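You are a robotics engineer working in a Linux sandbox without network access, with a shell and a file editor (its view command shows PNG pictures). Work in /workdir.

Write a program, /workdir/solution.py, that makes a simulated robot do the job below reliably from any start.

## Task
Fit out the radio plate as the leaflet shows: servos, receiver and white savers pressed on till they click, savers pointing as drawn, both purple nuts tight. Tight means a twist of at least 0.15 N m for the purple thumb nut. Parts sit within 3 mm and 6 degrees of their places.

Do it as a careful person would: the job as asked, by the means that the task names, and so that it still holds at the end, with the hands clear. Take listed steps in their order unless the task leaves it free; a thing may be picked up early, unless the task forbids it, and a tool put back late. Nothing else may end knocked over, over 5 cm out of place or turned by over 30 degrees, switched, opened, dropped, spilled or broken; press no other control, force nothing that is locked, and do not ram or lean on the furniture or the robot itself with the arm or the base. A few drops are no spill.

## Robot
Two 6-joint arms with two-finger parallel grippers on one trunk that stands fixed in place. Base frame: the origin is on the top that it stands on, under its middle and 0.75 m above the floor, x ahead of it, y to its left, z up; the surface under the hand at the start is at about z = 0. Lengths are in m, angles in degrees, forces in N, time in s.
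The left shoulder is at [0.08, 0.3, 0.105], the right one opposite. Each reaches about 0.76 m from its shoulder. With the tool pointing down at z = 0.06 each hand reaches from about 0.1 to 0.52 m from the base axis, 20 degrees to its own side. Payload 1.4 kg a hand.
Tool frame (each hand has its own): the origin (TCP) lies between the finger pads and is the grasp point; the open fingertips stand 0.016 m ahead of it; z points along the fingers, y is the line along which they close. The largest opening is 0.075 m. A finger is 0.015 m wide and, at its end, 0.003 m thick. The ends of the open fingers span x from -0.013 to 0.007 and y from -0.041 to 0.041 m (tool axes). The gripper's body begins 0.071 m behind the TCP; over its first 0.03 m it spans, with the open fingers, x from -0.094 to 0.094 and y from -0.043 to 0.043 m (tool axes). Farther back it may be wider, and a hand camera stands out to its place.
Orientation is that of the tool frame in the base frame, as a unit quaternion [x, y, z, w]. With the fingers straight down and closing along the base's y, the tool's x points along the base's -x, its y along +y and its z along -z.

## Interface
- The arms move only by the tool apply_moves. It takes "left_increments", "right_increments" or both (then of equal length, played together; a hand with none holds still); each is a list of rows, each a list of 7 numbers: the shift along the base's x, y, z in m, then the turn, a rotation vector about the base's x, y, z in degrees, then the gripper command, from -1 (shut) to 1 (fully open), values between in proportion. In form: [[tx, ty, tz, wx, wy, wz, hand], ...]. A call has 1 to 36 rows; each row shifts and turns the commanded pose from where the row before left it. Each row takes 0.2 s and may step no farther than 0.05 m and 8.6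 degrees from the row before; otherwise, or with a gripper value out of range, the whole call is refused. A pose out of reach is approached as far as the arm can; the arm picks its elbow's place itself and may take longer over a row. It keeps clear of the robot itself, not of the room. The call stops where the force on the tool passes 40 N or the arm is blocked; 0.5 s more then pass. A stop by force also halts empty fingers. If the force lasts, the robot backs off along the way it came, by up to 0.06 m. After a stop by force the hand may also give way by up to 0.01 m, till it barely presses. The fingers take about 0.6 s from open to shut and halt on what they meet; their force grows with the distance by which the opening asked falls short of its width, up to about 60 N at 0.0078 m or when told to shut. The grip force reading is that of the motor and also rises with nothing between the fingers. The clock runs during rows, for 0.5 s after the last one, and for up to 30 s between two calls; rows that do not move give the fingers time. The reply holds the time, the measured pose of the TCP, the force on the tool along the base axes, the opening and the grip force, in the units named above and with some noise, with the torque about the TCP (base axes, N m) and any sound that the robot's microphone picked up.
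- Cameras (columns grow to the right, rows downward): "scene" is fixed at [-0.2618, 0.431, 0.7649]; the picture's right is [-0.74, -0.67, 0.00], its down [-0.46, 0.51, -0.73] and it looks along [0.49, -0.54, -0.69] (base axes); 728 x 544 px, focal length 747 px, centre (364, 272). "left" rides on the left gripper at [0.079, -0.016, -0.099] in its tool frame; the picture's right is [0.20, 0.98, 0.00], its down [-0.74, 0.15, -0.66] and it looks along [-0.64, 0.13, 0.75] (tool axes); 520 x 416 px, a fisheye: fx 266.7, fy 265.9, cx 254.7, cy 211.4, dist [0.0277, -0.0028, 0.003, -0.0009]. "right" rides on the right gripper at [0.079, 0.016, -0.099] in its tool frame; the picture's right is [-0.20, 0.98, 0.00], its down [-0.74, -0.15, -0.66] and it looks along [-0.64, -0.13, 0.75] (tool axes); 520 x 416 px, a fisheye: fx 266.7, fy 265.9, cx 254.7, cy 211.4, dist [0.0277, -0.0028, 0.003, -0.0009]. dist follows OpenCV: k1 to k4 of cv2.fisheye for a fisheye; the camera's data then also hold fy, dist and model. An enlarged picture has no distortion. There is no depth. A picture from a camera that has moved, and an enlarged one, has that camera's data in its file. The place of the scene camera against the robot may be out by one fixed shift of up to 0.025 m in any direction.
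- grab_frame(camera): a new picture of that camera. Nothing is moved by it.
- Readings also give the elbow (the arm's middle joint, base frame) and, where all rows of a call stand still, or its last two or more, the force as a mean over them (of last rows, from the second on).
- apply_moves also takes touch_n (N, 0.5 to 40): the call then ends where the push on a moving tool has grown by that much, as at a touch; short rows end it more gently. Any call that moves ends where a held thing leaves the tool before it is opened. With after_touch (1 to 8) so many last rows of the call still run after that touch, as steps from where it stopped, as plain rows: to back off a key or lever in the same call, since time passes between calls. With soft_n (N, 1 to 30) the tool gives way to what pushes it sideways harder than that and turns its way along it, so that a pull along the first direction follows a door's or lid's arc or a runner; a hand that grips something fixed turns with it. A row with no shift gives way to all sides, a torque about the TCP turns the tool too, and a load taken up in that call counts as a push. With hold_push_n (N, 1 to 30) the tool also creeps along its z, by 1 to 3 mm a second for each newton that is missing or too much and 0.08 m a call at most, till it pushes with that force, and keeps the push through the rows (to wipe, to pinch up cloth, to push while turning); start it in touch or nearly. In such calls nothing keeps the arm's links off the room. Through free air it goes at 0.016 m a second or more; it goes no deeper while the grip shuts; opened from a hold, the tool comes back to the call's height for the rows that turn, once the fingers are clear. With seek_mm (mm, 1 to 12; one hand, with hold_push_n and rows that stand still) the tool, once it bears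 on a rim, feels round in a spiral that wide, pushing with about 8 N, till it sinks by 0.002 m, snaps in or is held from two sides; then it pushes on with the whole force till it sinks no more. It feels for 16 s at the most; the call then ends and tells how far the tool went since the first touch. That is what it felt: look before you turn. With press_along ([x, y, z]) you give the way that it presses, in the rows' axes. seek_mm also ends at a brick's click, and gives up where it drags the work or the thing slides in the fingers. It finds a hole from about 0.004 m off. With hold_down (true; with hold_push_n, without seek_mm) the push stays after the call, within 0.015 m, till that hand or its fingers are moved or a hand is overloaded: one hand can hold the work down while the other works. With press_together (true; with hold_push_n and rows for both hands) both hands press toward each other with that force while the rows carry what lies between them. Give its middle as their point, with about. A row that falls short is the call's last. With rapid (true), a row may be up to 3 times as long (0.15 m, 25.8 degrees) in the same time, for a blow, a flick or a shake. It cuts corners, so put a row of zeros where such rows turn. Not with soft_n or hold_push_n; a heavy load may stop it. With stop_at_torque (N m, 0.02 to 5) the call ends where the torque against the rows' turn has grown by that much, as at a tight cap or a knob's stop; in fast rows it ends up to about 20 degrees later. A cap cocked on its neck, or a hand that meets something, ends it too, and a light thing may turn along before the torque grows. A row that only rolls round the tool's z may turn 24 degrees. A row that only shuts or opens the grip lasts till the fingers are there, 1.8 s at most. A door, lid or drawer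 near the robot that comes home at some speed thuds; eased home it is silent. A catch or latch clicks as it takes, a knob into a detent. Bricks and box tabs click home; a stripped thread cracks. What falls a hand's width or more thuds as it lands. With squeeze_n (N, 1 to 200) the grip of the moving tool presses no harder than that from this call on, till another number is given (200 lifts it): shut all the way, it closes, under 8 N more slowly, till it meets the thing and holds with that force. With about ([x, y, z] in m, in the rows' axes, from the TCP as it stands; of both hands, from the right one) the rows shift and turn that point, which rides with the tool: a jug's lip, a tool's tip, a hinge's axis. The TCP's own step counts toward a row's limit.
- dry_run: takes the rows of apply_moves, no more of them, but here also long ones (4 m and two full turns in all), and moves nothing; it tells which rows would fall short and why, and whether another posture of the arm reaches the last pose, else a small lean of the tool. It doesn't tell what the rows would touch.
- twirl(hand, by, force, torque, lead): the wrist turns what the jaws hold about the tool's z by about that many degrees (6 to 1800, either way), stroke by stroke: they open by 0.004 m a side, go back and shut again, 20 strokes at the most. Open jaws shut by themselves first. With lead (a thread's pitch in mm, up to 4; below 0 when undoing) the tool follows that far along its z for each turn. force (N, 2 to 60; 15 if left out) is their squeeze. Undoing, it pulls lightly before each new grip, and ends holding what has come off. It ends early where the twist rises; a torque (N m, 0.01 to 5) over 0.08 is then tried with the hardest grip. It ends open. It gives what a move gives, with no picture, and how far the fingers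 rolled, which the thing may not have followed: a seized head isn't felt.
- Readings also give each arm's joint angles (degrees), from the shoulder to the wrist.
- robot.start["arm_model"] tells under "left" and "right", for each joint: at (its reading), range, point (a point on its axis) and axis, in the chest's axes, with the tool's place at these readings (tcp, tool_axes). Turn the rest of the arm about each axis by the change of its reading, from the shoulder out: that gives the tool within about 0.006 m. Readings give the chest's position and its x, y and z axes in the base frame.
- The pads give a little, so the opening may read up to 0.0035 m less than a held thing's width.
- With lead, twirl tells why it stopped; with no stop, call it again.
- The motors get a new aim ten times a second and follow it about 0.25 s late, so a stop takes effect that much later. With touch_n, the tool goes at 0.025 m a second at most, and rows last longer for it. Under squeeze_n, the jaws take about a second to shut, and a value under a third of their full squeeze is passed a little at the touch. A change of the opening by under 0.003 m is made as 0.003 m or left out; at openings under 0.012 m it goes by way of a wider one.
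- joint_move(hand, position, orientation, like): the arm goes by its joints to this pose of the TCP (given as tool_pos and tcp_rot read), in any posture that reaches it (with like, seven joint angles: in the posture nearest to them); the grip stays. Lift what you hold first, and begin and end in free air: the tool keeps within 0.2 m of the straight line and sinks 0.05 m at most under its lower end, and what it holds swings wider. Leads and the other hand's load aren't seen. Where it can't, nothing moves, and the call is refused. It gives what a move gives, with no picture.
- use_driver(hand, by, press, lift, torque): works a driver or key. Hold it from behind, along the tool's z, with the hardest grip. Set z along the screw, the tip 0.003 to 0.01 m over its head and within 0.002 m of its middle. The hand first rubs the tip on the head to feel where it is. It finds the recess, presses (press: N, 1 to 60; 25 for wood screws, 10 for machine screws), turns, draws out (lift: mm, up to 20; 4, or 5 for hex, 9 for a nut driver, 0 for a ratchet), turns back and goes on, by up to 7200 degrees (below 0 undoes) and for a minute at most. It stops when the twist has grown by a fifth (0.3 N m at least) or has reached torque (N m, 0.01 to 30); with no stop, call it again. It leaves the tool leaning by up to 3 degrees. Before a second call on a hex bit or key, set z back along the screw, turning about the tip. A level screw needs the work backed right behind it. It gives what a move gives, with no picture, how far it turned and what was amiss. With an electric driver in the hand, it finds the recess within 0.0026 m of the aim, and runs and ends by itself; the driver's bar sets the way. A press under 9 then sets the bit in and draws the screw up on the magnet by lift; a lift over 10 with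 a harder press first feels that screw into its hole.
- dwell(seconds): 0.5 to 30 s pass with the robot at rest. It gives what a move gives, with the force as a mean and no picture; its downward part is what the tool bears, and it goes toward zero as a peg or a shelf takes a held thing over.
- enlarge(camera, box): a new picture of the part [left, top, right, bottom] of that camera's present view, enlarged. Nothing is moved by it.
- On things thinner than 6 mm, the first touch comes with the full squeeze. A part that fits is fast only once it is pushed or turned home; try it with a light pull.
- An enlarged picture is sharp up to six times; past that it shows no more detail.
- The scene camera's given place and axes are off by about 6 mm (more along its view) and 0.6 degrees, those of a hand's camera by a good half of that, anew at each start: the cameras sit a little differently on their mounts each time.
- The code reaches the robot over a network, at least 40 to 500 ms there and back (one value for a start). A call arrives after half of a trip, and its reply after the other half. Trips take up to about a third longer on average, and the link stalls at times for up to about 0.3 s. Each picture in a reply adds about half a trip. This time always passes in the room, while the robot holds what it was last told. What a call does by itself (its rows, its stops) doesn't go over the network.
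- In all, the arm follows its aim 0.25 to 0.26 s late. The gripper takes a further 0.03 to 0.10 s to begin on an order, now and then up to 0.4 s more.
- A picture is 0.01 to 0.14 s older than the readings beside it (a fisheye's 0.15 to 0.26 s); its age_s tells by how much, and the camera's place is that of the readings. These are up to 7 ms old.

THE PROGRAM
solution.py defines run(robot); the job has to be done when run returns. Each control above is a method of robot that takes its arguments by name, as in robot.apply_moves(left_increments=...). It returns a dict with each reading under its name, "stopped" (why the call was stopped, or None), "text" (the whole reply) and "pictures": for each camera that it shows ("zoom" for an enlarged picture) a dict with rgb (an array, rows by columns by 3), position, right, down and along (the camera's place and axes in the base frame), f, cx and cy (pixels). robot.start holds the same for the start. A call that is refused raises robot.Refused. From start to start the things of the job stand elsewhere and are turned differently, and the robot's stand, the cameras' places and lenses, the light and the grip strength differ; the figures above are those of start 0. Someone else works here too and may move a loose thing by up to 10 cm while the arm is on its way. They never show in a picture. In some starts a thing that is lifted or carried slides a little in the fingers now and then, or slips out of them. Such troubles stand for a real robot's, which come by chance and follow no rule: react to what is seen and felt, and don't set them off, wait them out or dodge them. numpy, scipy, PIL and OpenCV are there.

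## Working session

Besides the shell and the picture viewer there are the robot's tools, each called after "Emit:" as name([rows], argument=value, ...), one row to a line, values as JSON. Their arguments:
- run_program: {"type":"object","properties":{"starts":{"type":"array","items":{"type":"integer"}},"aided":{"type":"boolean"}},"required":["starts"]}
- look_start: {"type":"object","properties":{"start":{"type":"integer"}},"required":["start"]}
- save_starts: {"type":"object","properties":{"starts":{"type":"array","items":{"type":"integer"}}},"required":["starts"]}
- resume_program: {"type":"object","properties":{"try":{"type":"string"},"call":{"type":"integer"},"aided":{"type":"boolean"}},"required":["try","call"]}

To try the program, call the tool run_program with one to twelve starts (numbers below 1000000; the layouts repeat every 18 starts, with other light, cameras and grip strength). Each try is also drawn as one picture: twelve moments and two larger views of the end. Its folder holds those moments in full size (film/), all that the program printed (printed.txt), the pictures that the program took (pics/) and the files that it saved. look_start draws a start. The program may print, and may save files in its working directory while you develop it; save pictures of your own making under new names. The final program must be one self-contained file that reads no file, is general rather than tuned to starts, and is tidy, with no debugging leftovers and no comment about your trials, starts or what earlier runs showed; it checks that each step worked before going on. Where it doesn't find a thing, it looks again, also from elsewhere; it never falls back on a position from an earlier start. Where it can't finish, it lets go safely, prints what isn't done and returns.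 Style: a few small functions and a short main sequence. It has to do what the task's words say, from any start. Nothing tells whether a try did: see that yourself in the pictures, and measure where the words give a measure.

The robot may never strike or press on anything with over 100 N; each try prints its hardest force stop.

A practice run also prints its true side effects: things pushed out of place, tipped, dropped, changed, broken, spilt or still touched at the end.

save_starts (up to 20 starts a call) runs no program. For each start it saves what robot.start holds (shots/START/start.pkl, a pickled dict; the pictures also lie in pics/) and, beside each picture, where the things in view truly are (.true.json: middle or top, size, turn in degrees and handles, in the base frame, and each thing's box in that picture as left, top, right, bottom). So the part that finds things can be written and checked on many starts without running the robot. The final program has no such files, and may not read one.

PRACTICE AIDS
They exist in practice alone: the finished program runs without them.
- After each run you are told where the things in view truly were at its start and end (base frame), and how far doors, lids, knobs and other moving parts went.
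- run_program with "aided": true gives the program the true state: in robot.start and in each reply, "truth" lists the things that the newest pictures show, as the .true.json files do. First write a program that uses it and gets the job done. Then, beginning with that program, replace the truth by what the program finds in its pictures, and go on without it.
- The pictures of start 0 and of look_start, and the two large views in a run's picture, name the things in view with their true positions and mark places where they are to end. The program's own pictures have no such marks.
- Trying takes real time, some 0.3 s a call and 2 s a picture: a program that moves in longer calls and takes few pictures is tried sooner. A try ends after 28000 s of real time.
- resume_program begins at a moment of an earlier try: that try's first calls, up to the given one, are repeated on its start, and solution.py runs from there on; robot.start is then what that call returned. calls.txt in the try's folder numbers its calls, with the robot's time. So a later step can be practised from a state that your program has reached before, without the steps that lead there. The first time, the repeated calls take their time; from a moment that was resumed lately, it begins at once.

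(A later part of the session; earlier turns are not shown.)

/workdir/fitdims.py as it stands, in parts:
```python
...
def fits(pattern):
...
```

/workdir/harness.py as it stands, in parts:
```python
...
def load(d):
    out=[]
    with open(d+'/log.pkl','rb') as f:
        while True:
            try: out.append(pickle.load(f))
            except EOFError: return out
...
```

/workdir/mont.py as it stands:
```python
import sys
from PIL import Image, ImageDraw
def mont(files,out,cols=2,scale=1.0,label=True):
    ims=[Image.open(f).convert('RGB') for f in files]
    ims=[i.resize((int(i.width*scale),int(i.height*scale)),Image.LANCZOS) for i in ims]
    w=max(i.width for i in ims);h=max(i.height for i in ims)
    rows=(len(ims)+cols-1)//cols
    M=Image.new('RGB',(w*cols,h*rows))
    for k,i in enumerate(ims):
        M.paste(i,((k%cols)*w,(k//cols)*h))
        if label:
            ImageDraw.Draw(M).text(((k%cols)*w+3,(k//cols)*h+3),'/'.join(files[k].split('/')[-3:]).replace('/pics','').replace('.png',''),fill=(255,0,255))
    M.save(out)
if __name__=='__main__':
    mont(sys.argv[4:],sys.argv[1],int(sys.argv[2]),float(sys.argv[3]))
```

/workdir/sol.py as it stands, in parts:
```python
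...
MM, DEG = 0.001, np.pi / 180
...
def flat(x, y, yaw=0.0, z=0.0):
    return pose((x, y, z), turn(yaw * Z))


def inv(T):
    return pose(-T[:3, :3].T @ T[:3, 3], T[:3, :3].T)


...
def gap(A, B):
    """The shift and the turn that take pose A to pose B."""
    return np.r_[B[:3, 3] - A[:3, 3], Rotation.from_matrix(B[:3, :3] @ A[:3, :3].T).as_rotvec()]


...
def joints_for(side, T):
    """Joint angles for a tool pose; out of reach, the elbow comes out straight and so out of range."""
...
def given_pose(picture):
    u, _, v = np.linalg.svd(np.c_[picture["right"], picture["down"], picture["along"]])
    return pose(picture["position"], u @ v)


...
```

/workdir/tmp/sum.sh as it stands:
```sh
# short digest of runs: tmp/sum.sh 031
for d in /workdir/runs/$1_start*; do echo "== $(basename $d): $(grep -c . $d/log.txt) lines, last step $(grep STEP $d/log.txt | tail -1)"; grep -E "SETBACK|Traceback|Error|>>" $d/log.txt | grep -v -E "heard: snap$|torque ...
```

Emit:
run_program(starts=[36,37,38,39,40,41,42,43,44,45,46,47], aided=true)

```text
start 36: the program ran to its end; ended at 61 s after 44 calls; force stops 0; side effects: none; picture: runs/032_start36/film.png
truly, at the start (base frame, m): radio plate middle [0.155, -0.12, 0.045], turned -65.0 degrees; orange battery pack middle [0.278, -0.219, 0.015], turned -4.0 degrees; yellow battery bar middle [0.352, -0.147, 0.004], turned -64.0 degrees; blue servo middle [0.379, 0.07, 0.01], turned -31.0 degrees; white servo saver middle [0.065, 0.061, 0.006], turned -52.0 degrees; red servo middle [0.166, 0.069, 0.01], turned 44.0 degrees; white servo saver middle [0.328, -0.083, 0.006], turned 131.0 degrees; green receiver middle [0.277, -0.029, 0.009], turned -9.0 degrees; purple thumb nut middle [0.332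, -0.217, 0.008], turned -94.0 degrees; purple thumb nut middle [0.368, -0.332, 0.008], turned 101.0 degrees; intake trumpet middle [0.355, 0.271, 0.021], turned -90.0 degrees; intake trumpet middle [0.359, 0.323, 0.021], turned -90.0 degrees; brass thumb nut middle [0.42, 0.295, 0.008], turned -90.0 degrees; intake trumpet middle [0.359, 0.219, 0.021], turned -90.0 degrees; brass thumb nut middle [0.42, 0.36, 0.008], turned -90.0 degrees; intake trumpet middle [0.355, 0.375, 0.021], turned -90.0 degrees
truly, at the end (base frame, m): radio plate middle [0.155, -0.12, 0.045], turned -65.0 degrees; orange battery pack middle [0.278, -0.219, 0.015], turned -4.0 degrees; yellow battery bar middle [0.352, -0.147, 0.004], turned -64.0 degrees; blue servo middle [0.379, 0.07, 0.01], turned -31.0 degrees; white servo saver middle [0.065, 0.061, 0.006], turned -52.0 degrees; red servo middle [0.166, 0.069, 0.01], turned 44.0 degrees; white servo saver middle [0.328, -0.083, 0.006], turned 131.0 degrees; green receiver middle [0.277, -0.029, 0.009], turned -9.0 degrees; purple thumb nut middle [0.332, -0.217, 0.008], turned -94.0 degrees; purple thumb nut middle [0.368, -0.332, 0.008], turned 101.0 degrees; intake trumpet middle [0.355, 0.271, 0.021], turned -90.0 degrees; intake trumpet middle [0.359, 0.323, 0.021], turned -90.0 degrees; brass thumb nut middle [0.42, 0.295, 0.008], turned -90.0 degrees; intake trumpet middle [0.359, 0.219, 0.021], turned -90.0 degrees; brass thumb nut middle [0.42, 0.36, 0.008], turned -90.0 degrees; intake trumpet middle [0.355, 0.375, 0.021], turned -90.0 degrees

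start 37: the program ran to its end; ended at 61 s after 43 calls; force stops 0; side effects: none; picture: runs/032_start37/film.png
truly, at the start (base frame, m): radio plate middle [0.186, 0.058, 0.045], turned -145.0 degrees; orange battery pack middle [0.305, -0.206, 0.015], turned -9.0 degrees; yellow battery bar middle [0.274, -0.328, 0.004], turned -87.0 degrees; blue servo middle [0.272, -0.114, 0.01], turned 117.0 degrees; white servo saver middle [0.215, -0.12, 0.006], turned 1.0 degrees; red servo middle [0.19, -0.215, 0.01], turned 64.0 degrees; white servo saver middle [0.335, -0.097, 0.006], turned -81.0 degrees; green receiver middle [0.367, 0.068, 0.009], turned 122.0 degrees; purple thumb nut middle [0.401, -0.142, 0.008], turned 30.0 degrees; purple thumb nut middle [0.397, -0.221, 0.008], turned 172.0 degrees; intake trumpet middle [0.355, 0.271, 0.021], turned -90.0 degrees; intake trumpet middle [0.359, 0.323, 0.021], turned -90.0 degrees; brass thumb nut middle [0.42, 0.295, 0.008], turned -90.0 degrees; intake trumpet middle [0.359, 0.219, 0.021], turned -90.0 degrees; brass thumb nut middle [0.42, 0.36, 0.008], turned -90.0 degrees; intake trumpet middle [0.355, 0.375, 0.021], turned -90.0 degrees
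truly, at the end (base frame, m): radio plate middle [0.186, 0.058, 0.045], turned -145.0 degrees; orange battery pack middle [0.305, -0.206, 0.015], turned -9.0 degrees; yellow battery bar middle [0.274, -0.328, 0.004], turned -87.0 degrees; blue servo middle [0.272, -0.114, 0.01], turned 117.0 degrees; white servo saver middle [0.215, -0.12, 0.006], turned 1.0 degrees; red servo middle [0.19, -0.215, 0.01], turned 64.0 degrees; white servo saver middle [0.335, -0.097, 0.006], turned -81.0 degrees; green receiver middle [0.367, 0.068, 0.009], turned 122.0 degrees; purple thumb nut middle [0.401, -0.142, 0.008], turned 30.0 degrees; purple thumb nut middle [0.397, -0.221, 0.008], turned 172.0 degrees; intake trumpet middle [0.355, 0.271, 0.021], turned -90.0 degrees; intake trumpet middle [0.359, 0.323, 0.021], turned -90.0 degrees; brass thumb nut middle [0.42, 0.295, 0.008], turned -90.0 degrees; brass thumb nut middle [0.42, 0.36, 0.008], turned -90.0 degrees; intake trumpet middle [0.359, 0.219, 0.021], turned -90.0 degrees; intake trumpet middle [0.355, 0.375, 0.021], turned -90.0 degrees

start 38: the program ran to its end; ended at 54 s after 48 calls; force stops 0; side effects: none; picture: runs/032_start38/film.png
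truly, at the start (base frame, m): radio plate middle [0.182, -0.162, 0.045], turned -76.0 degrees; orange battery pack middle [0.378, -0.229, 0.015], turned -73.0 degrees; yellow battery bar middle [0.241, -0.343, 0.004], turned -85.0 degrees; blue servo middle [0.311, -0.136, 0.01], turned -110.0 degrees; white servo saver middle [0.385, -0.089, 0.006], turned -155.0 degrees; red servo middle [0.211, 0.065, 0.01], turned -171.0 degrees; white servo saver middle [0.079, 0.107, 0.006], turned -26.0 degrees; green receiver middle [0.384, -0.156, 0.009], turned 124.0 degrees; purple thumb nut middle [0.37, -0.017, 0.008], turned 63.0 degrees; purple thumb nut middle [0.358, -0.295, 0.008], turned -151.0 degrees; brass thumb nut middle [0.37, 0.31, 0.008], turned -90.0 degrees; brass thumb nut middle [0.37, 0.245, 0.008], turned -90.0 degrees; intake trumpet middle [0.309, 0.273, 0.021], turned -90.0 degrees; intake trumpet middle [0.305, 0.325, 0.021], turned -90.0 degrees; intake trumpet middle [0.305, 0.221, 0.021], turned -90.0 degrees; intake trumpet middle [0.309, 0.169, 0.021], turned -90.0 degrees
truly, at the end (base frame, m): radio plate middle [0.182, -0.162, 0.045], turned -76.0 degrees; orange battery pack middle [0.378, -0.229, 0.015], turned -73.0 degrees; yellow battery bar middle [0.241, -0.343, 0.004], turned -85.0 degrees; blue servo middle [0.311, -0.136, 0.01], turned -110.0 degrees; white servo saver middle [0.385, -0.089, 0.006], turned -155.0 degrees; red servo middle [0.211, 0.065, 0.01], turned -171.0 degrees; white servo saver middle [0.079, 0.107, 0.006], turned -26.0 degrees; green receiver middle [0.384, -0.156, 0.009], turned 124.0 degrees; purple thumb nut middle [0.37, -0.017, 0.008], turned 63.0 degrees; purple thumb nut middle [0.358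, -0.295, 0.008], turned -151.0 degrees; brass thumb nut middle [0.37, 0.31, 0.008], turned -90.0 degrees; brass thumb nut middle [0.37, 0.245, 0.008], turned -90.0 degrees; intake trumpet middle [0.309, 0.273, 0.021], turned -90.0 degrees; intake trumpet middle [0.305, 0.325, 0.021], turned -90.0 degrees; intake trumpet middle [0.305, 0.221, 0.021], turned -90.0 degrees; intake trumpet middle [0.309, 0.169, 0.021], turned -90.0 degrees

start 39: the program ran to its end; ended at 64 s after 38 calls; force stops 0; side effects: none; picture: runs/032_start39/film.png
truly, at the start (base frame, m): radio plate middle [0.255, -0.189, 0.045], turned -111.0 degrees; orange battery pack middle [0.307, 0.003, 0.015], turned -93.0 degrees; yellow battery bar middle [0.285, -0.35, 0.004], turned -63.0 degrees; blue servo middle [0.417, -0.019, 0.01], turned 112.0 degrees; white servo saver middle [0.408, -0.158, 0.006], turned -132.0 degrees; red servo middle [0.111, 0.03, 0.01], turned -134.0 degrees; white servo saver middle [0.428, 0.047, 0.006], turned 0.0 degrees; green receiver middle [0.482, -0.001, 0.009], turned -126.0 degrees; purple thumb nut middle [0.425, -0.296, 0.008], turned 162.0 degrees; purple thumb nut middle [0.209, -0.366, 0.008], turned 155.0 degrees; intake trumpet middle [0.409, 0.273, 0.021], turned -90.0 degrees; intake trumpet middle [0.405, 0.325, 0.021], turned -90.0 degrees; intake trumpet middle [0.405, 0.221, 0.021], turned -90.0 degrees; brass thumb nut middle [0.47, 0.31, 0.008], turned -90.0 degrees; cylinder head middle [0.324, 0.25, 0.017], turned -90.0 degrees; brass thumb nut middle [0.47, 0.245, 0.008], turned -90.0 degrees
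truly, at the end (base frame, m): radio plate middle [0.255, -0.189, 0.045], turned -111.0 degrees; orange battery pack middle [0.307, 0.003, 0.015], turned -93.0 degrees; yellow battery bar middle [0.285, -0.35, 0.004], turned -63.0 degrees; blue servo middle [0.417, -0.019, 0.01], turned 112.0 degrees; white servo saver middle [0.408, -0.158, 0.006], turned -132.0 degrees; red servo middle [0.111, 0.03, 0.01], turned -134.0 degrees; white servo saver middle [0.428, 0.047, 0.006], turned 0.0 degrees; green receiver middle [0.482, -0.001, 0.009], turned -126.0 degrees; purple thumb nut middle [0.425, -0.296, 0.008], turned 162.0 degrees; purple thumb nut middle [0.209, -0.366, 0.008], turned 155.0 degrees; intake trumpet middle [0.409, 0.273, 0.021], turned -90.0 degrees; intake trumpet middle [0.405, 0.325, 0.021], turned -90.0 degrees; intake trumpet middle [0.405, 0.221, 0.021], turned -90.0 degrees; brass thumb nut middle [0.47, 0.31, 0.008], turned -90.0 degrees; cylinder head middle [0.324, 0.25, 0.017], turned -90.0 degrees; brass thumb nut middle [0.47, 0.245, 0.008], turned -90.0 degrees

start 40: the program ran to its end; ended at 69 s after 42 calls; force stops 0; side effects: none; picture: runs/032_start40/film.png
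truly, at the start (base frame, m): radio plate middle [0.209, -0.138, 0.045], turned 1.0 degrees; orange battery pack middle [0.409, -0.134, 0.015], turned 153.0 degrees; yellow battery bar middle [0.224, -0.33, 0.004], turned -97.0 degrees; blue servo middle [0.11, -0.006, 0.01], turned -34.0 degrees; white servo saver middle [0.444, 0.062, 0.006], turned 45.0 degrees; red servo middle [0.556, 0.098, 0.01], turned 126.0 degrees; white servo saver middle [0.342, -0.001, 0.006], turned 134.0 degrees; green receiver middle [0.351, -0.261, 0.009], turned -67.0 degrees; purple thumb nut middle [0.466, -0.113, 0.008], turned -86.0 degrees; purple thumb nut middle [0.368, -0.195, 0.008], turned 74.0 degrees; intake trumpet middle [0.409, 0.273, 0.021], turned -90.0 degrees; intake trumpet middle [0.405, 0.325, 0.021], turned -90.0 degrees; intake trumpet middle [0.405, 0.221, 0.021], turned -90.0 degrees; brass thumb nut middle [0.47, 0.31, 0.008], turned -90.0 degrees; cylinder head middle [0.324, 0.25, 0.017], turned -90.0 degrees; brass thumb nut middle [0.47, 0.245, 0.008], turned -90.0 degrees
truly, at the end (base frame, m): radio plate middle [0.209, -0.138, 0.045], turned 1.0 degrees; orange battery pack middle [0.409, -0.134, 0.015], turned 153.0 degrees; yellow battery bar middle [0.224, -0.33, 0.004], turned -97.0 degrees; blue servo middle [0.11, -0.006, 0.01], turned -34.0 degrees; white servo saver middle [0.444, 0.062, 0.006], turned 45.0 degrees; red servo middle [0.556, 0.098, 0.01], turned 126.0 degrees; white servo saver middle [0.342, -0.001, 0.006], turned 134.0 degrees; green receiver middle [0.351, -0.261, 0.009], turned -67.0 degrees; purple thumb nut middle [0.466, -0.113, 0.008], turned -86.0 degrees; purple thumb nut middle [0.368, -0.195, 0.008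], turned 74.0 degrees; intake trumpet middle [0.409, 0.273, 0.021], turned -90.0 degrees; intake trumpet middle [0.405, 0.325, 0.021], turned -90.0 degrees; intake trumpet middle [0.405, 0.221, 0.021], turned -90.0 degrees; brass thumb nut middle [0.47, 0.31, 0.008], turned -90.0 degrees; cylinder head middle [0.324, 0.25, 0.017], turned -90.0 degrees; brass thumb nut middle [0.47, 0.245, 0.008], turned -90.0 degrees

start 41: the program ran to its end; ended at 57 s after 39 calls; force stops 0; side effects: none; picture: runs/032_start41/film.png
truly, at the start (base frame, m): radio plate middle [0.36, -0.178, 0.045], turned -7.0 degrees; orange battery pack middle [0.259, 0.005, 0.015], turned 75.0 degrees; yellow battery bar middle [0.269, -0.325, 0.004], turned -80.0 degrees; blue servo middle [0.155, -0.254, 0.01], turned 55.0 degrees; white servo saver middle [0.508, 0.143, 0.006], turned -149.0 degrees; red servo middle [0.164, 0.027, 0.01], turned -117.0 degrees; white servo saver middle [0.269, 0.067, 0.006], turned -15.0 degrees; green receiver middle [0.412, 0.06, 0.009], turned 144.0 degrees; purple thumb nut middle [0.357, -0.321, 0.008], turned 139.0 degrees; purple thumb nut middle [0.381, -0.079, 0.008], turned -14.0 degrees; intake trumpet middle [0.355, 0.271, 0.021], turned -90.0 degrees; intake trumpet middle [0.359, 0.323, 0.021], turned -90.0 degrees; brass thumb nut middle [0.42, 0.295, 0.008], turned -90.0 degrees; intake trumpet middle [0.359, 0.219, 0.021], turned -90.0 degrees; brass thumb nut middle [0.42, 0.36, 0.008], turned -90.0 degrees; intake trumpet middle [0.355, 0.375, 0.021], turned -90.0 degrees
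truly, at the end (base frame, m): radio plate middle [0.36, -0.178, 0.045], turned -7.0 degrees; orange battery pack middle [0.259, 0.005, 0.015], turned 75.0 degrees; yellow battery bar middle [0.269, -0.325, 0.004], turned -80.0 degrees; blue servo middle [0.155, -0.254, 0.01], turned 55.0 degrees; white servo saver middle [0.508, 0.143, 0.006], turned -149.0 degrees; red servo middle [0.164, 0.027, 0.01], turned -117.0 degrees; white servo saver middle [0.269, 0.067, 0.006], turned -15.0 degrees; green receiver middle [0.412, 0.06, 0.009], turned 144.0 degrees; purple thumb nut middle [0.357, -0.321, 0.008], turned 139.0 degrees; purple thumb nut middle [0.381, -0.079, 0.008], turned -14.0 degrees; intake trumpet middle [0.355, 0.271, 0.021], turned -90.0 degrees; intake trumpet middle [0.359, 0.323, 0.021], turned -90.0 degrees; brass thumb nut middle [0.42, 0.295, 0.008], turned -90.0 degrees; intake trumpet middle [0.359, 0.219, 0.021], turned -90.0 degrees; brass thumb nut middle [0.42, 0.36, 0.008], turned -90.0 degrees; intake trumpet middle [0.355, 0.375, 0.021], turned -90.0 degrees

start 42: the program ran to its end; ended at 59 s after 38 calls; force stops 0; side effects: none; picture: runs/032_start42/film.png
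truly, at the start (base frame, m): radio plate middle [0.227, -0.108, 0.045], turned -96.0 degrees; orange battery pack middle [0.421, -0.133, 0.015], turned 96.0 degrees; yellow battery bar middle [0.396, -0.286, 0.004], turned -129.0 degrees; blue servo middle [0.096, 0.069, 0.01], turned 58.0 degrees; white servo saver middle [0.299, 0.053, 0.006], turned 53.0 degrees; red servo middle [0.207, 0.074, 0.01], turned 45.0 degrees; white servo saver middle [0.366, 0.126, 0.006], turned -132.0 degrees; green receiver middle [0.155, 0.212, 0.009], turned -147.0 degrees; purple thumb nut middle [0.456, 0.092, 0.008], turned 74.0 degrees; purple thumb nut middle [0.41, 0.034, 0.008], turned 87.0 degrees; intake trumpet middle [0.355, 0.271, 0.021], turned -90.0 degrees; brass thumb nut middle [0.42, 0.295, 0.008], turned -90.0 degrees; intake trumpet middle [0.359, 0.323, 0.021], turned -90.0 degrees; brass thumb nut middle [0.42, 0.36, 0.008], turned -90.0 degrees; intake trumpet middle [0.359, 0.219, 0.021], turned -90.0 degrees; intake trumpet middle [0.355, 0.375, 0.021], turned -90.0 degrees
truly, at the end (base frame, m): radio plate middle [0.227, -0.108, 0.045], turned -96.0 degrees; orange battery pack middle [0.421, -0.133, 0.015], turned 96.0 degrees; yellow battery bar middle [0.396, -0.286, 0.004], turned -129.0 degrees; blue servo middle [0.096, 0.069, 0.01], turned 58.0 degrees; white servo saver middle [0.299, 0.053, 0.006], turned 53.0 degrees; red servo middle [0.207, 0.074, 0.01], turned 45.0 degrees; white servo saver middle [0.366, 0.126, 0.006], turned -132.0 degrees; green receiver middle [0.155, 0.212, 0.009], turned -147.0 degrees; purple thumb nut middle [0.456, 0.092, 0.008], turned 74.0 degrees; purple thumb nut middle [0.41, 0.034, 0.008], turned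 87.0 degrees; intake trumpet middle [0.355, 0.271, 0.021], turned -90.0 degrees; intake trumpet middle [0.359, 0.323, 0.021], turned -90.0 degrees; brass thumb nut middle [0.42, 0.295, 0.008], turned -90.0 degrees; brass thumb nut middle [0.42, 0.36, 0.008], turned -90.0 degrees; intake trumpet middle [0.359, 0.219, 0.021], turned -90.0 degrees; intake trumpet middle [0.355, 0.375, 0.021], turned -90.0 degrees

start 43: the program ran to its end; ended at 77 s after 42 calls; force stops 0; side effects: none; picture: runs/032_start43/film.png
truly, at the start (base frame, m): radio plate middle [0.25, -0.103, 0.045], turned -140.0 degrees; orange battery pack middle [0.373, -0.255, 0.015], turned -46.0 degrees; yellow battery bar middle [0.201, -0.351, 0.004], turned -103.0 degrees; blue servo middle [0.453, -0.249, 0.01], turned 63.0 degrees; white servo saver middle [0.39, -0.089, 0.006], turned -15.0 degrees; red servo middle [0.37, 0.071, 0.01], turned -157.0 degrees; white servo saver middle [0.305, 0.069, 0.006], turned -76.0 degrees; green receiver middle [0.464, -0.072, 0.009], turned 169.0 degrees; purple thumb nut middle [0.232, -0.284, 0.008], turned -56.0 degrees; purple thumb nut middle [0.432, 0.002, 0.008], turned -25.0 degrees; intake trumpet middle [0.409, 0.273, 0.021], turned -90.0 degrees; intake trumpet middle [0.405, 0.325, 0.021], turned -90.0 degrees; intake trumpet middle [0.405, 0.221, 0.021], turned -90.0 degrees; brass thumb nut middle [0.47, 0.31, 0.008], turned -90.0 degrees; cylinder head middle [0.324, 0.25, 0.017], turned -90.0 degrees; brass thumb nut middle [0.47, 0.245, 0.008], turned -90.0 degrees
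truly, at the end (base frame, m): radio plate middle [0.25, -0.103, 0.045], turned -140.0 degrees; orange battery pack middle [0.373, -0.255, 0.015], turned -46.0 degrees; yellow battery bar middle [0.201, -0.351, 0.004], turned -103.0 degrees; blue servo middle [0.453, -0.249, 0.01], turned 63.0 degrees; white servo saver middle [0.39, -0.089, 0.006], turned -15.0 degrees; red servo middle [0.37, 0.071, 0.01], turned -157.0 degrees; white servo saver middle [0.305, 0.069, 0.006], turned -76.0 degrees; green receiver middle [0.464, -0.072, 0.009], turned 169.0 degrees; purple thumb nut middle [0.232, -0.284, 0.008], turned -56.0 degrees; purple thumb nut middle [0.432, 0.002, 0.008], turned -25.0 degrees; intake trumpet middle [0.409, 0.273, 0.021], turned -90.0 degrees; intake trumpet middle [0.405, 0.325, 0.021], turned -90.0 degrees; intake trumpet middle [0.405, 0.221, 0.021], turned -90.0 degrees; brass thumb nut middle [0.47, 0.31, 0.008], turned -90.0 degrees; cylinder head middle [0.324, 0.25, 0.017], turned -90.0 degrees; brass thumb nut middle [0.47, 0.245, 0.008], turned -90.0 degrees

start 44: the program ran to its end; ended at 57 s after 44 calls; force stops 0; side effects: none; picture: runs/032_start44/film.png
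truly, at the start (base frame, m): radio plate middle [0.348, -0.185, 0.045], turned 82.0 degrees; orange battery pack middle [0.164, -0.349, 0.015], turned -145.0 degrees; yellow battery bar middle [0.188, -0.531, 0.004], turned -100.0 degrees; blue servo middle [0.336, -0.376, 0.01], turned 18.0 degrees; white servo saver middle [0.428, -0.325, 0.006], turned 67.0 degrees; red servo middle [0.461, -0.187, 0.01], turned 59.0 degrees; white servo saver middle [0.245, -0.164, 0.006], turned 92.0 degrees; green receiver middle [0.458, -0.572, 0.009], turned 74.0 degrees; purple thumb nut middle [0.364, -0.588, 0.008], turned -172.0 degrees; purple thumb nut middle [0.481, -0.409, 0.008], turned -31.0 degrees; camshaft middle [0.45, 0.27, 0.019], turned -90.0 degrees; engine crankcase middle [0.345, 0.27, 0.07], turned -90.0 degrees; crankshaft middle [0.487, 0.269, 0.025], turned -90.0 degrees; wooden shaft rest middle [0.47, 0.27, 0.015], turned -90.0 degrees; intake trumpet middle [0.405, 0.125, 0.021], turned -90.0 degrees; brass thumb nut middle [0.47, 0.11, 0.008], turned -90.0 degrees
truly, at the end (base frame, m): radio plate middle [0.348, -0.185, 0.045], turned 82.0 degrees; orange battery pack middle [0.164, -0.349, 0.015], turned -145.0 degrees; yellow battery bar middle [0.188, -0.531, 0.004], turned -100.0 degrees; blue servo middle [0.336, -0.376, 0.01], turned 18.0 degrees; white servo saver middle [0.428, -0.325, 0.006], turned 67.0 degrees; red servo middle [0.461, -0.187, 0.01], turned 59.0 degrees; white servo saver middle [0.245, -0.164, 0.006], turned 92.0 degrees; green receiver middle [0.458, -0.572, 0.009], turned 74.0 degrees; purple thumb nut middle [0.364, -0.588, 0.008], turned -172.0 degrees; purple thumb nut middle [0.481, -0.409, 0.008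], turned -31.0 degrees; camshaft middle [0.45, 0.27, 0.019], turned -90.0 degrees; engine crankcase middle [0.345, 0.27, 0.07], turned -90.0 degrees; crankshaft middle [0.487, 0.269, 0.025], turned -90.0 degrees; wooden shaft rest middle [0.47, 0.27, 0.015], turned -90.0 degrees; intake trumpet middle [0.405, 0.125, 0.021], turned -90.0 degrees; brass thumb nut middle [0.47, 0.11, 0.008], turned -90.0 degrees

start 45: the program ran to its end; ended at 61 s after 47 calls; force stops 0; side effects: none; picture: runs/032_start45/film.png
truly, at the start (base frame, m): radio plate middle [0.321, -0.248, 0.045], turned 177.0 degrees; orange battery pack middle [0.468, -0.401, 0.015], turned -6.0 degrees; yellow battery bar middle [0.364, -0.362, 0.004], turned -114.0 degrees; blue servo middle [0.092, -0.091, 0.01], turned -25.0 degrees; white servo saver middle [0.498, -0.144, 0.006], turned -166.0 degrees; red servo middle [0.504, 0.067, 0.01], turned 0.0 degrees; white servo saver middle [0.414, -0.041, 0.006], turned 81.0 degrees; green receiver middle [0.427, -0.127, 0.009], turned -101.0 degrees; purple thumb nut middle [0.503, -0.274, 0.008], turned -144.0 degrees; purple thumb nut middle [0.397, -0.473, 0.008], turned 168.0 degrees; intake trumpet middle [0.405, 0.225, 0.021], turned -90.0 degrees; camshaft middle [0.45, 0.37, 0.019], turned -90.0 degrees; engine crankcase middle [0.345, 0.37, 0.07], turned -90.0 degrees; crankshaft middle [0.487, 0.369, 0.025], turned -90.0 degrees; brass thumb nut middle [0.47, 0.21, 0.008], turned -90.0 degrees; intake trumpet middle [0.409, 0.173, 0.021], turned -90.0 degrees
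truly, at the end (base frame, m): radio plate middle [0.321, -0.248, 0.045], turned 177.0 degrees; orange battery pack middle [0.468, -0.401, 0.015], turned -6.0 degrees; yellow battery bar middle [0.364, -0.362, 0.004], turned -114.0 degrees; blue servo middle [0.092, -0.091, 0.01], turned -25.0 degrees; white servo saver middle [0.498, -0.144, 0.006], turned -166.0 degrees; red servo middle [0.504, 0.067, 0.01], turned 0.0 degrees; white servo saver middle [0.414, -0.041, 0.006], turned 81.0 degrees; green receiver middle [0.427, -0.127, 0.009], turned -101.0 degrees; purple thumb nut middle [0.503, -0.274, 0.008], turned -144.0 degrees; purple thumb nut middle [0.397, -0.473, 0.008], turned 168.0 degrees; intake trumpet middle [0.405, 0.225, 0.021], turned -90.0 degrees; camshaft middle [0.45, 0.37, 0.019], turned -90.0 degrees; engine crankcase middle [0.345, 0.37, 0.07], turned -90.0 degrees; crankshaft middle [0.487, 0.369, 0.025], turned -90.0 degrees; brass thumb nut middle [0.47, 0.21, 0.008], turned -90.0 degrees; wooden shaft rest middle [0.47, 0.37, 0.015], turned -90.0 degrees

start 46: the program ran to its end; ended at 82 s after 46 calls; force stops 0; side effects: none; picture: runs/032_start46/film.png
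truly, at the start (base frame, m): radio plate middle [0.204, -0.16, 0.045], turned 8.0 degrees; orange battery pack middle [0.186, -0.293, 0.015], turned 47.0 degrees; yellow battery bar middle [0.288, -0.328, 0.004], turned -81.0 degrees; blue servo middle [0.266, 0.081, 0.01], turned -37.0 degrees; white servo saver middle [0.45, -0.173, 0.006], turned -172.0 degrees; red servo middle [0.37, 0.096, 0.01], turned -111.0 degrees; white servo saver middle [0.337, -0.124, 0.006], turned 10.0 degrees; green receiver middle [0.291, -0.045, 0.009], turned 0.0 degrees; purple thumb nut middle [0.397, -0.19, 0.008], turned -174.0 degrees; purple thumb nut middle [0.342, -0.248, 0.008], turned -151.0 degrees; intake trumpet middle [0.409, 0.273, 0.021], turned -90.0 degrees; intake trumpet middle [0.405, 0.325, 0.021], turned -90.0 degrees; intake trumpet middle [0.405, 0.221, 0.021], turned -90.0 degrees; brass thumb nut middle [0.47, 0.31, 0.008], turned -90.0 degrees; cylinder head middle [0.324, 0.25, 0.017], turned -90.0 degrees; brass thumb nut middle [0.47, 0.245, 0.008], turned -90.0 degrees
truly, at the end (base frame, m): radio plate middle [0.204, -0.16, 0.045], turned 8.0 degrees; orange battery pack middle [0.186, -0.293, 0.015], turned 47.0 degrees; yellow battery bar middle [0.288, -0.328, 0.004], turned -81.0 degrees; blue servo middle [0.266, 0.081, 0.01], turned -37.0 degrees; white servo saver middle [0.45, -0.173, 0.006], turned -172.0 degrees; red servo middle [0.37, 0.096, 0.01], turned -111.0 degrees; white servo saver middle [0.337, -0.124, 0.006], turned 10.0 degrees; green receiver middle [0.291, -0.045, 0.009], turned 0.0 degrees; purple thumb nut middle [0.397, -0.19, 0.008], turned -174.0 degrees; purple thumb nut middle [0.342, -0.248, 0.008],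 turned -151.0 degrees; intake trumpet middle [0.409, 0.273, 0.021], turned -90.0 degrees; intake trumpet middle [0.405, 0.325, 0.021], turned -90.0 degrees; intake trumpet middle [0.405, 0.221, 0.021], turned -90.0 degrees; brass thumb nut middle [0.47, 0.31, 0.008], turned -90.0 degrees; cylinder head middle [0.324, 0.25, 0.017], turned -90.0 degrees; brass thumb nut middle [0.47, 0.245, 0.008], turned -90.0 degrees

start 47: the program ran to its end; ended at 89 s after 59 calls; force stops 0; side effects: none; picture: runs/032_start47/film.png
truly, at the start (base frame, m): radio plate middle [0.254, -0.073, 0.045], turned -94.0 degrees; orange battery pack middle [0.352, -0.278, 0.015], turned 15.0 degrees; yellow battery bar middle [0.181, -0.223, 0.004], turned -60.0 degrees; blue servo middle [0.225, 0.177, 0.01], turned -145.0 degrees; white servo saver middle [0.163, -0.021, 0.006], turned 148.0 degrees; red servo middle [0.382, -0.015, 0.01], turned 115.0 degrees; white servo saver middle [0.397, 0.045, 0.006], turned -74.0 degrees; green receiver middle [0.463, 0.214, 0.009], turned -150.0 degrees; purple thumb nut middle [0.285, -0.225, 0.008], turned 158.0 degrees; purple thumb nut middle [0.405, -0.089, 0.008], turned 50.0 degrees; intake trumpet middle [0.355, 0.271, 0.021], turned -90.0 degrees; intake trumpet middle [0.359, 0.323, 0.021], turned -90.0 degrees; brass thumb nut middle [0.42, 0.295, 0.008], turned -90.0 degrees; intake trumpet middle [0.359, 0.219, 0.021], turned -90.0 degrees; brass thumb nut middle [0.42, 0.36, 0.008], turned -90.0 degrees; intake trumpet middle [0.355, 0.375, 0.021], turned -90.0 degrees
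truly, at the end (base frame, m): radio plate middle [0.254, -0.073, 0.045], turned -94.0 degrees; orange battery pack middle [0.352, -0.278, 0.015], turned 15.0 degrees; yellow battery bar middle [0.181, -0.223, 0.004], turned -60.0 degrees; blue servo middle [0.225, 0.177, 0.01], turned -145.0 degrees; white servo saver middle [0.163, -0.021, 0.006], turned 148.0 degrees; red servo middle [0.382, -0.015, 0.01], turned 115.0 degrees; white servo saver middle [0.397, 0.045, 0.006], turned -74.0 degrees; green receiver middle [0.463, 0.214, 0.009], turned -150.0 degrees; purple thumb nut middle [0.285, -0.225, 0.008], turned 158.0 degrees; purple thumb nut middle [0.405, -0.089, 0.008], turned 50.0 degrees; intake trumpet middle [0.355, 0.271, 0.021], turned -90.0 degrees; intake trumpet middle [0.359, 0.323, 0.021], turned -90.0 degrees; brass thumb nut middle [0.42, 0.295, 0.008], turned -90.0 degrees; intake trumpet middle [0.359, 0.219, 0.021], turned -90.0 degrees; brass thumb nut middle [0.42, 0.36, 0.008], turned -90.0 degrees; intake trumpet middle [0.355, 0.375, 0.021], turned -90.0 degrees
```

```bash
cd /workdir; sort -n tmp/mem.txt | tail -1; tmp/sum.sh 032 | grep -v "lines, last"; for d in runs/032_start*; do echo "$(basename $d) $(grep see_plate $d/log.txt | awk '{print $4}' | tr '\n' ' ') | $(grep FOUND $d/log.txt | sed -E 's/.*\[([^]]*)\] yaw.*/\1/' | awk '{m=sqrt($1*$1+$2*$2); printf "%.0f/%.0f ",m,$3}')"; done; python3 mont.py tmp/m.png 3 0.62 runs/032_start*/map.png
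```

```text
1491
032_start36 0.71/513 0.67/523 0.69/522 0.68/511 0.70/516 0.82/523  | 17/-1 17/0 17/-2 14/-5 15/-0 15/-0 12/-1 16/-0 18/0 
032_start37 0.44/432 0.77/503 0.80/547 0.73/478 0.72/473 0.83/566 0.65/481  | 33/-1 870/0 32/-1 31/-5 29/-2 32/-0 32/0 32/-0 33/-1 
032_start38 0.70/565 0.70/499 0.72/512 0.73/463 0.73/459 0.70/497  | 15/-1 17/-1 16/-2 16/-2 14/-0 14/-1 14/2 15/2 9/4 
032_start39 0.71/502 0.79/504 0.79/504 0.77/547 0.73/498 0.75/510  | 2/-2 4/-2 2/-1 3/-2 1/-0 2/-0 1/-1 2/0 2/1 
032_start40 0.65/486 0.70/480 0.75/508 0.74/507 0.65/444 0.83/522  | 17/1 19/-2 18/-1 17/1 18/-2 19/0 18/0 18/1 18/0 
032_start41 0.65/458 0.67/476 0.71/484 0.71/457 0.82/544 0.74/490  | 5/-1 6/-3 4/-2 5/-3 5/-1 2/1 3/0 3/0 2/0 
032_start42 0.71/495 0.78/549 0.77/532 0.76/517 0.79/519 0.85/562  | 5/-3 4/-4 5/-2 6/-6 10/0 7/-1 7/-0 6/0 7/-0 
032_start43 0.77/519 0.66/477 0.75/547 0.80/539 0.67/484 0.80/567  | 12/-2 10/-3 9/-1 13/-3 13/-2 9/0 8/-1 7/0 9/-0 
032_start44 0.61/509 0.67/505 0.70/522 0.69/475 0.69/503 0.74/484  | 9/-4 11/-4 8/-2 12/-2 9/-2 13/-1 9/-1 14/0 15/-0 
032_start45 0.86/546 0.81/572 0.78/502 0.82/506 0.71/494 0.79/502  | 1/1 3/1 5/-1 11/-3 2/-1 5/-1 6/-1 5/-0 4/-0 
032_start46 0.61/524 0.62/489 0.71/550 0.68/529 0.75/524 0.78/520  | 16/-1 17/-2 14/1 18/-1 19/-1 16/0 17/0 16/-0 17/-0 
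032_start47 0.74/484 0.76/485 0.84/522 0.78/517 0.82/504 0.86/556  | 2/-0 5/-3 4/-2 5/-1 5/-1 5/0 4/-0 4/0 0/-0 
```

```bash
cd /workdir && cat > tmp/gauge.py <<'E'
from sol import *; import pickle,glob,sys,re; from harness import load
np.set_printoptions(precision=1,suppress=True,linewidth=220,sign=' ',floatmode='fixed')
for d in sorted(glob.glob('runs/%s_start*'%sys.argv[1])):
    b=pickle.load(open(d+'/ck_1.pkl','rb')); t=[t for t in load(d)[0][3]['truth'] if t['name']=='radio plate'][0]
    true=np.r_[np.array(t['centre'][:2])/MM,t['yaw']]
    l=[x for x in open(d+'/log.txt') if 'find_plate' in x][0]; f=np.array(re.findall(r'\[([^]]*)\]',l)[1].split(),float)
    w=lambda v:np.r_[v[:2],(v[2]+180)%360-180]
    print(d[-2:],'scene',w(f-true),'final',w(b.state[12:]/[MM,MM,DEG]-true),'offs',b.state[:6]/DEG,b.state[6:12]/DEG if b.arms[1].calibrated else '')
E
./py tmp/gauge.py 032; grep -E "see_plate|FOUND" runs/032_start37/log.txt | cut -c1-250
```

```text
36 scene [  7.1 -20.5   0.3] final [14.4  7.1 -0.1] offs [-1.2 -0.0 -0.3 -2.2 -2.4  6.4] 
37 scene [-3.8  4.7  0.6] final [31.6 -3.5  0.9] offs [ 0.0  0.8 -1.1 -5.5  0.8 -2.8] 
38 scene [24.5 -4.3  0.9] final [10.5 -6.0  0.7] offs [ 0.0 -0.5 -0.1 -1.9  0.2 -6.7] 
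39 scene [ 2.2 12.9 -0.1] final [-1.9 -0.9 -0.0] offs [ 0.1 -0.1  0.1  0.9 -0.4 -4.5] 
40 scene [-14.4   2.6  -0.3] final [17.7  3.2 -0.1] offs [ 0.4 -0.5 -0.0 -4.2 -0.6  2.9] 
41 scene [-12.0  -4.1   0.8] final [ 0.0 -3.1  0.8] offs [ 0.7 -0.1 -0.2  0.6  2.8 -0.4] 
42 scene [-6.4  2.5 -1.0] final [-8.1  2.3 -1.0] offs [-0.6  0.4  0.3  3.0  0.6  4.4] 
43 scene [ 5.0 -3.9  0.9] final [ 8.9 -0.3  1.1] offs [ 0.1  0.2 -0.6 -1.3  0.2 -3.6] 
44 scene [  0.7  10.1   0.5] final [-14.6   5.0   0.7] offs [-0.0 -0.4  0.9  2.8 -2.8 -0.9] 
45 scene [13.0  6.9 -0.1] final [ 1.7 -2.6 -0.1] offs [ 0.9 -0.2 -0.2 -0.0  1.9 -2.4] 
46 scene [-10.5 -22.6   0.2] final [15.6 -2.8  0.7] offs [ 0.7 -0.1 -0.9 -3.3  1.5 -2.9] 
47 scene [ 3.1  5.3  0.1] final [ 3.4  1.3  0.1] offs [ 0.5 -0.1 -0.1 -0.8  0.8 -0.7] 
[11] see_plate score 0.44/432 FAILED 5.5s
[13] see_plate score 0.77/503 (array([-0.2, -0.2,  0.1, -0.1,  0.1,  0. ]), array([ 204.5,   56.7, -144.2]), array([ 1.9,  0. , -0.3, -6. ,  1.8, -0.8])) 3.4s
[15] see_plate score 0.80/547 (array([-0.4,  1.9,  1. ,  0.3,  0.2,  0.2]), array([ 217.6,   59.5, -144.1]), array([-0.1,  1.8, -2. , -5.4,  0.9, -2.7])) 4.6s
[17] see_plate score 0.73/478 (array([ 1.1, -1.2, -0.5,  0.2,  0.5, -0.4]), array([ 214.7,   54.5, -144.1]), array([ 0.4,  0.6, -0.5, -5.7,  1.2, -2.4])) 3.9s
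[19] see_plate score 0.72/473 (array([ 3.5, -2.7, -1.7, -0.2, -0. , -0.5]), array([ 217.9,   51.8, -144.1]), array([-0.1,  0.2, -0.3, -5.6,  0.9, -3. ])) 1.6s
[21] see_plate score 0.83/566 (array([-3.3, -2.6, -3. , -0.4,  0.8, -0.1]), array([ 216.8,   54.3, -144.2]), array([ 0.1,  0.7, -1. , -5.6,  0.9, -2.6])) 3.1s
[23] see_plate score 0.65/481 (array([ 1.4, -0.6, -0.6, -0.1, -0. , -0.1]), array([ 217.6,   54.5, -144.1]), array([ 0. ,  0.8, -1.1, -5.5,  0.8, -2.8])) 3.5s
[43] FOUND blue servo [33.2 -4.2 -1.4] yaw 69
[43] FOUND red servo [240.1 835.8   0.2] yaw -155
[43] FOUND green receiver [31.6 -2.5 -0.7] yaw 0
[43] FOUND orange battery [29.8 -7.4 -4.7] yaw -179
[43] FOUND yellow bar [ 27.1 -10.5  -2.4] yaw -179
[43] FOUND purple nut [31.9 -2.4 -0.2] yaw -31
[43] FOUND purple nut [32.4 -2.3  0.1] yaw -147
[43] FOUND white saver [31.8 -3.3 -0.1] yaw 0
[43] FOUND white saver [32.4 -4.3 -0.6] yaw 0
```

View /workdir/tmp/m.png

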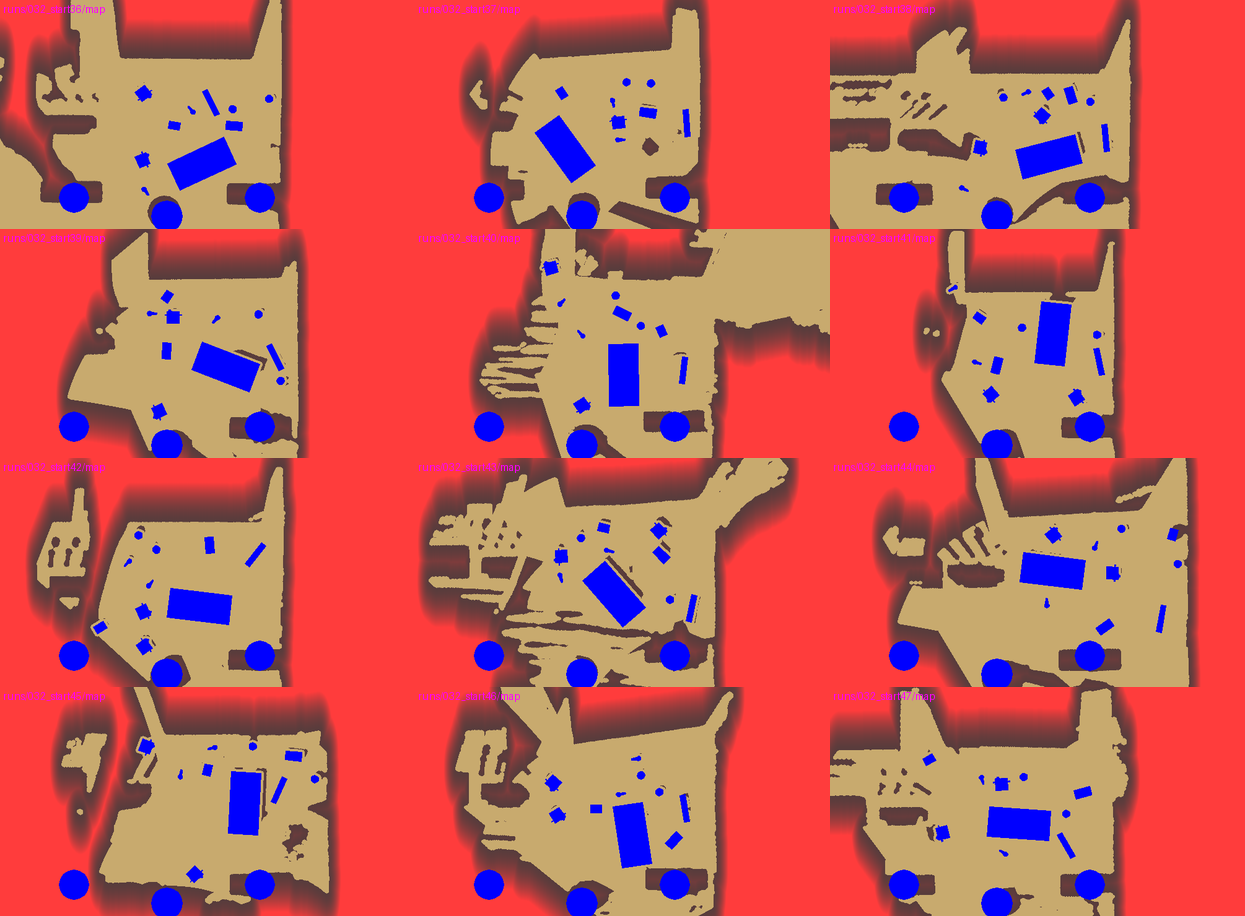

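```bash
cd /workdir && cat > tmp/model.py <<'E'
from sol import *; import pickle,glob,sys; from harness import load
from scipy.optimize import least_squares
np.set_printoptions(precision=1,suppress=True,linewidth=220,sign=' ',floatmode='fixed')
def data(d):
    b=pickle.load(open(d+'/ck_1.pkl','rb')); arm=b.arms[0]; t=[t for t in load(d)[0][3]['truth'] if t['name']=='radio plate'][0]
    P=flat(*t['centre'][:2],t['yaw']*DEG); out=[]
    with open(d+'/fits.pkl','rb') as f:
        while True:
            try: e=pickle.load(f)
            except EOFError: break
            if e['what']=='see_plate' and e['score']>.55 and e['n']<40:
                read=given_pose(e['pic'])@inv(arm.given_mount); true=P@inv(e['pose'])@e['cam']@inv(arm.mount); out.append((read,true))
    return out
if __name__=='__main__':
  for d in sorted(glob.glob('runs/%s_start*'%sys.argv[1])):
    D=data(d); print(d)
    for r,t in D:
        q=joints_for('right',r); print('   q',q/DEG,'err',gap(r,t)/np.r_[[MM]*3,[DEG]*3],'dq',(joints_for('right',t)-q)/DEG)
E
./py tmp/model.py 032 | head -42
```

```text
runs/032_start36
   q [ 64.7 -21.9 116.5  73.4  94.4  -5.5] err [-18.5   4.3   0.5   4.5   1.9  -6.9] dq [ 2.3 -3.4  1.8 -1.1 -1.4  9.8]
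   q [ 67.8 -16.2 115.4  72.3  94.1 -27.4] err [-17.8   2.5  -0.6   3.9   1.6  -7.2] dq [ 2.1 -2.9  1.7 -1.4 -1.3  9.7]
   q [ 86.6 -20.1 113.0  79.1 106.0 -33.5] err [-21.4  -0.4  -3.9   3.6   3.2  -7.1] dq [ 3.2 -0.8  0.4 -0.2 -1.8 11.0]
   q [ 41.5 -15.2 111.7  76.0  82.4  19.7] err [-9.8  6.8  4.5  3.5  0.7 -6.7] dq [ 0.3 -3.5  2.0 -1.3 -1.9  7.5]
   q [ 52.9 -26.4 113.5  75.4  87.5  -3.4] err [-14.1   6.5   4.2   4.0   2.6  -6.5] dq [ 1.1 -2.4  0.7 -0.4 -1.8  8.7]
   q [ 14.4 -23.3 129.5  76.4  67.9  65.0] err [ 1.6  2.0  6.3  2.2  0.0 -6.8] dq [-2.2 -3.5  1.4 -0.3 -2.3  5.0]
runs/032_start37
   q [ 63.5   7.3  80.1  76.9  73.1 -61.1] err [-13.1  27.4   7.1   5.0  -4.7   1.2] dq [ 5.2 -1.8  1.9 -7.4  3.5  3.2]
   q [ 85.3  14.1  89.6  75.1 103.4 -84.7] err [-25.4  29.4   0.4   4.6  -1.8   1.4] dq [ 5.1  2.1 -2.2 -3.7  1.8  3.7]
   q [ 66.0  11.7  79.6  77.4  88.1   1.1] err [-18.1  28.6   1.3   4.2  -4.4   2.0] dq [ 6.0 -0.8  1.0 -5.8  3.5  3.2]
   q [64.0 -3.8 88.0 75.0 88.3 17.2] err [-20.3  27.6   6.8   4.4  -4.3   1.9] dq [ 7.6 -1.0  0.6 -5.3  4.4  4.2]
   q [  49.4    2.9   98.6   71.9   77.9  101.5] err [-13.7  22.4   7.0   4.3  -5.9   1.8] dq [ 5.7 -3.6  3.0 -7.1  2.7  3.5]
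   q [ 59.8 -17.0 101.0  68.2  81.6  -3.7] err [-17.0  25.1  11.0   4.3  -4.9   1.2] dq [ 8.7 -1.7  0.6 -5.4  6.1  5.1]
runs/032_start38
   q [ 29.3  -4.9 107.4  77.8  82.0   9.9] err [ 0.2  4.7  0.7  0.7 -3.2  5.7] dq [ 2.5 -1.5  0.6 -1.8  0.9 -3.3]
   q [ 52.1 -25.1 120.2  74.5  88.1 -29.2] err [-0.6 10.9  1.6  1.1 -3.1  5.6] dq [ 4.3 -1.1  0.5 -2.1  1.5 -1.7]
   q [ 42.4 -27.9 116.5  78.0  90.8  20.2] err [-3.5  7.0  1.4 -0.0 -2.9  6.0] dq [ 5.0 -1.1  0.3 -1.3  1.8 -1.5]
   q [ 12.9 -36.1 125.9  79.7  79.2  71.9] err [-7.7  4.7  0.9 -0.5 -4.1  6.0] dq [ 4.3 -3.1  0.9 -1.3  1.1 -2.1]
   q [  6.4 -34.0 129.8  76.1  73.7  60.4] err [-7.3  2.9  0.3 -0.6 -4.6  5.7] dq [ 3.0 -3.6  1.2 -1.2  0.7 -3.0]
   q [ 50.5 -17.5 117.1  80.2 104.9  73.5] err [-6.4  7.2  0.5  0.1 -0.4  5.7] dq [ 3.4 -0.2 -0.0 -0.8  0.3 -2.3]
runs/032_start39
   q [ 49.9  -4.7 100.1  80.0 104.5   4.0] err [ 0.5 -3.2  0.6 -1.7  1.4  4.3] dq [ 0.0  0.6 -0.4  1.0 -0.2 -4.4]
   q [ 35.1 -19.8 116.2  69.9  85.7 -48.1] err [ 1.1 -1.1 -0.4 -1.3 -0.0  4.7] dq [ 0.2  0.4 -0.2  0.8 -0.0 -4.6]
   q [ 49.4 -30.7 119.1  73.6  95.5 -58.7] err [ 1.5 -1.1 -0.8 -2.0  0.0  4.3] dq [-0.2  0.4  0.0  0.7 -0.1 -4.6]
   q [ 13.0  -6.3 104.9  76.3  76.7   2.2] err [-1.3 -1.5  0.2  0.1 -0.3  4.8] dq [ 0.3  0.3 -0.4  0.8 -0.4 -4.6]
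   q [ 48.4 -30.3 108.6  79.4 105.1  21.5] err [-0.8 -4.0 -1.8 -2.4  0.6  4.2] dq [-0.1  0.3  0.1  0.6 -0.5 -4.6]
   q [  7.7 -48.1 128.3  75.4  85.1 102.1] err [-5.0  2.7 -1.6 -1.3 -0.5  4.6] dq [ 0.6 -0.2  0.2  0.1 -0.3 -4.2]
runs/032_start40
   q [ 53.4 -33.1 115.5  74.4  87.5 -17.1] err [-11.9  12.4   5.5   5.0  -1.0  -2.1] dq [ 5.2 -3.2  1.1 -2.8  1.4  7.4]
   q [ 51.3 -13.8 114.3  72.7  89.8 -39.7] err [-11.3  12.6   1.2   4.0  -2.3  -2.4] dq [ 3.9 -3.3  2.1 -3.3  0.4  6.3]
   q [  75.0  -28.5  126.1   77.5  104.5 -100.3] err [-17.4  12.1   2.9   5.3  -0.3  -2.6] dq [ 7.0 -1.1  0.1 -1.8  0.3  9.9]
   q [ 27.2  -7.8 106.9  80.0  78.6   9.8] err [-4.0  9.3  0.1  2.4 -3.6 -2.1] dq [ 1.9 -4.2  3.0 -3.9 -0.1  4.2]
   q [ 45.7 -38.8 117.2  76.4  95.4  21.3] err [-9.4 12.4  6.9  5.1 -1.9 -1.8] dq [ 5.8 -3.3  0.6 -1.6  1.8  7.7]
   q [  3.5 -25.4 130.6  75.3  67.7  84.0] err [-0.1  1.6  3.8  0.6 -4.1 -2.1] dq [ 0.3 -5.0  1.9 -2.0 -0.3  2.6]
runs/032_start41
   q [ 48.3 -24.1 102.9  75.1 110.3  -7.1] err [ 2.1 -1.5  6.2 -2.3 -1.2 -0.6] dq [ 1.4  1.4 -1.9  1.8  3.1  0.9]
   q [ -1.7  -4.6  96.7  72.3  63.2 -17.1] err [-3.9 -1.2 -2.5 -2.9  0.0 -0.6] dq [ 1.5 -1.1  0.9 -0.4  3.3  1.3]
   q [ 31.0 -11.9 107.9  66.1  87.7 -79.5] err [ 1.7 -2.2  2.5 -2.6 -1.3 -0.9] dq [ 1.5  0.5 -0.5  0.3  3.5  1.3]
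   q [10.0 17.3 78.9 79.6 73.4 -4.4] err [-0.8 -0.7 -0.7 -3.2 -0.4  0.3] dq [ 1.4 -0.0 -0.3  0.3  3.3  0.9]
   q [12.2 -6.8 91.0 79.4 87.7 67.2] err [-1.6 -1.0 -1.0 -2.5 -0.6 -0.5] dq [ 1.6 -0.4  0.1  0.2  3.0  1.3]
   q [15.1 -4.2 97.2 76.3 91.6 93.8] err [-1.3 -0.5 -0.4 -2.3 -0.9 -0.3] dq [ 1.6 -0.5  0.3  0.1  2.8  1.4]Exception ignored on flushing sys.stdout:
BrokenPipeError: [Errno 32] Broken pipe
```

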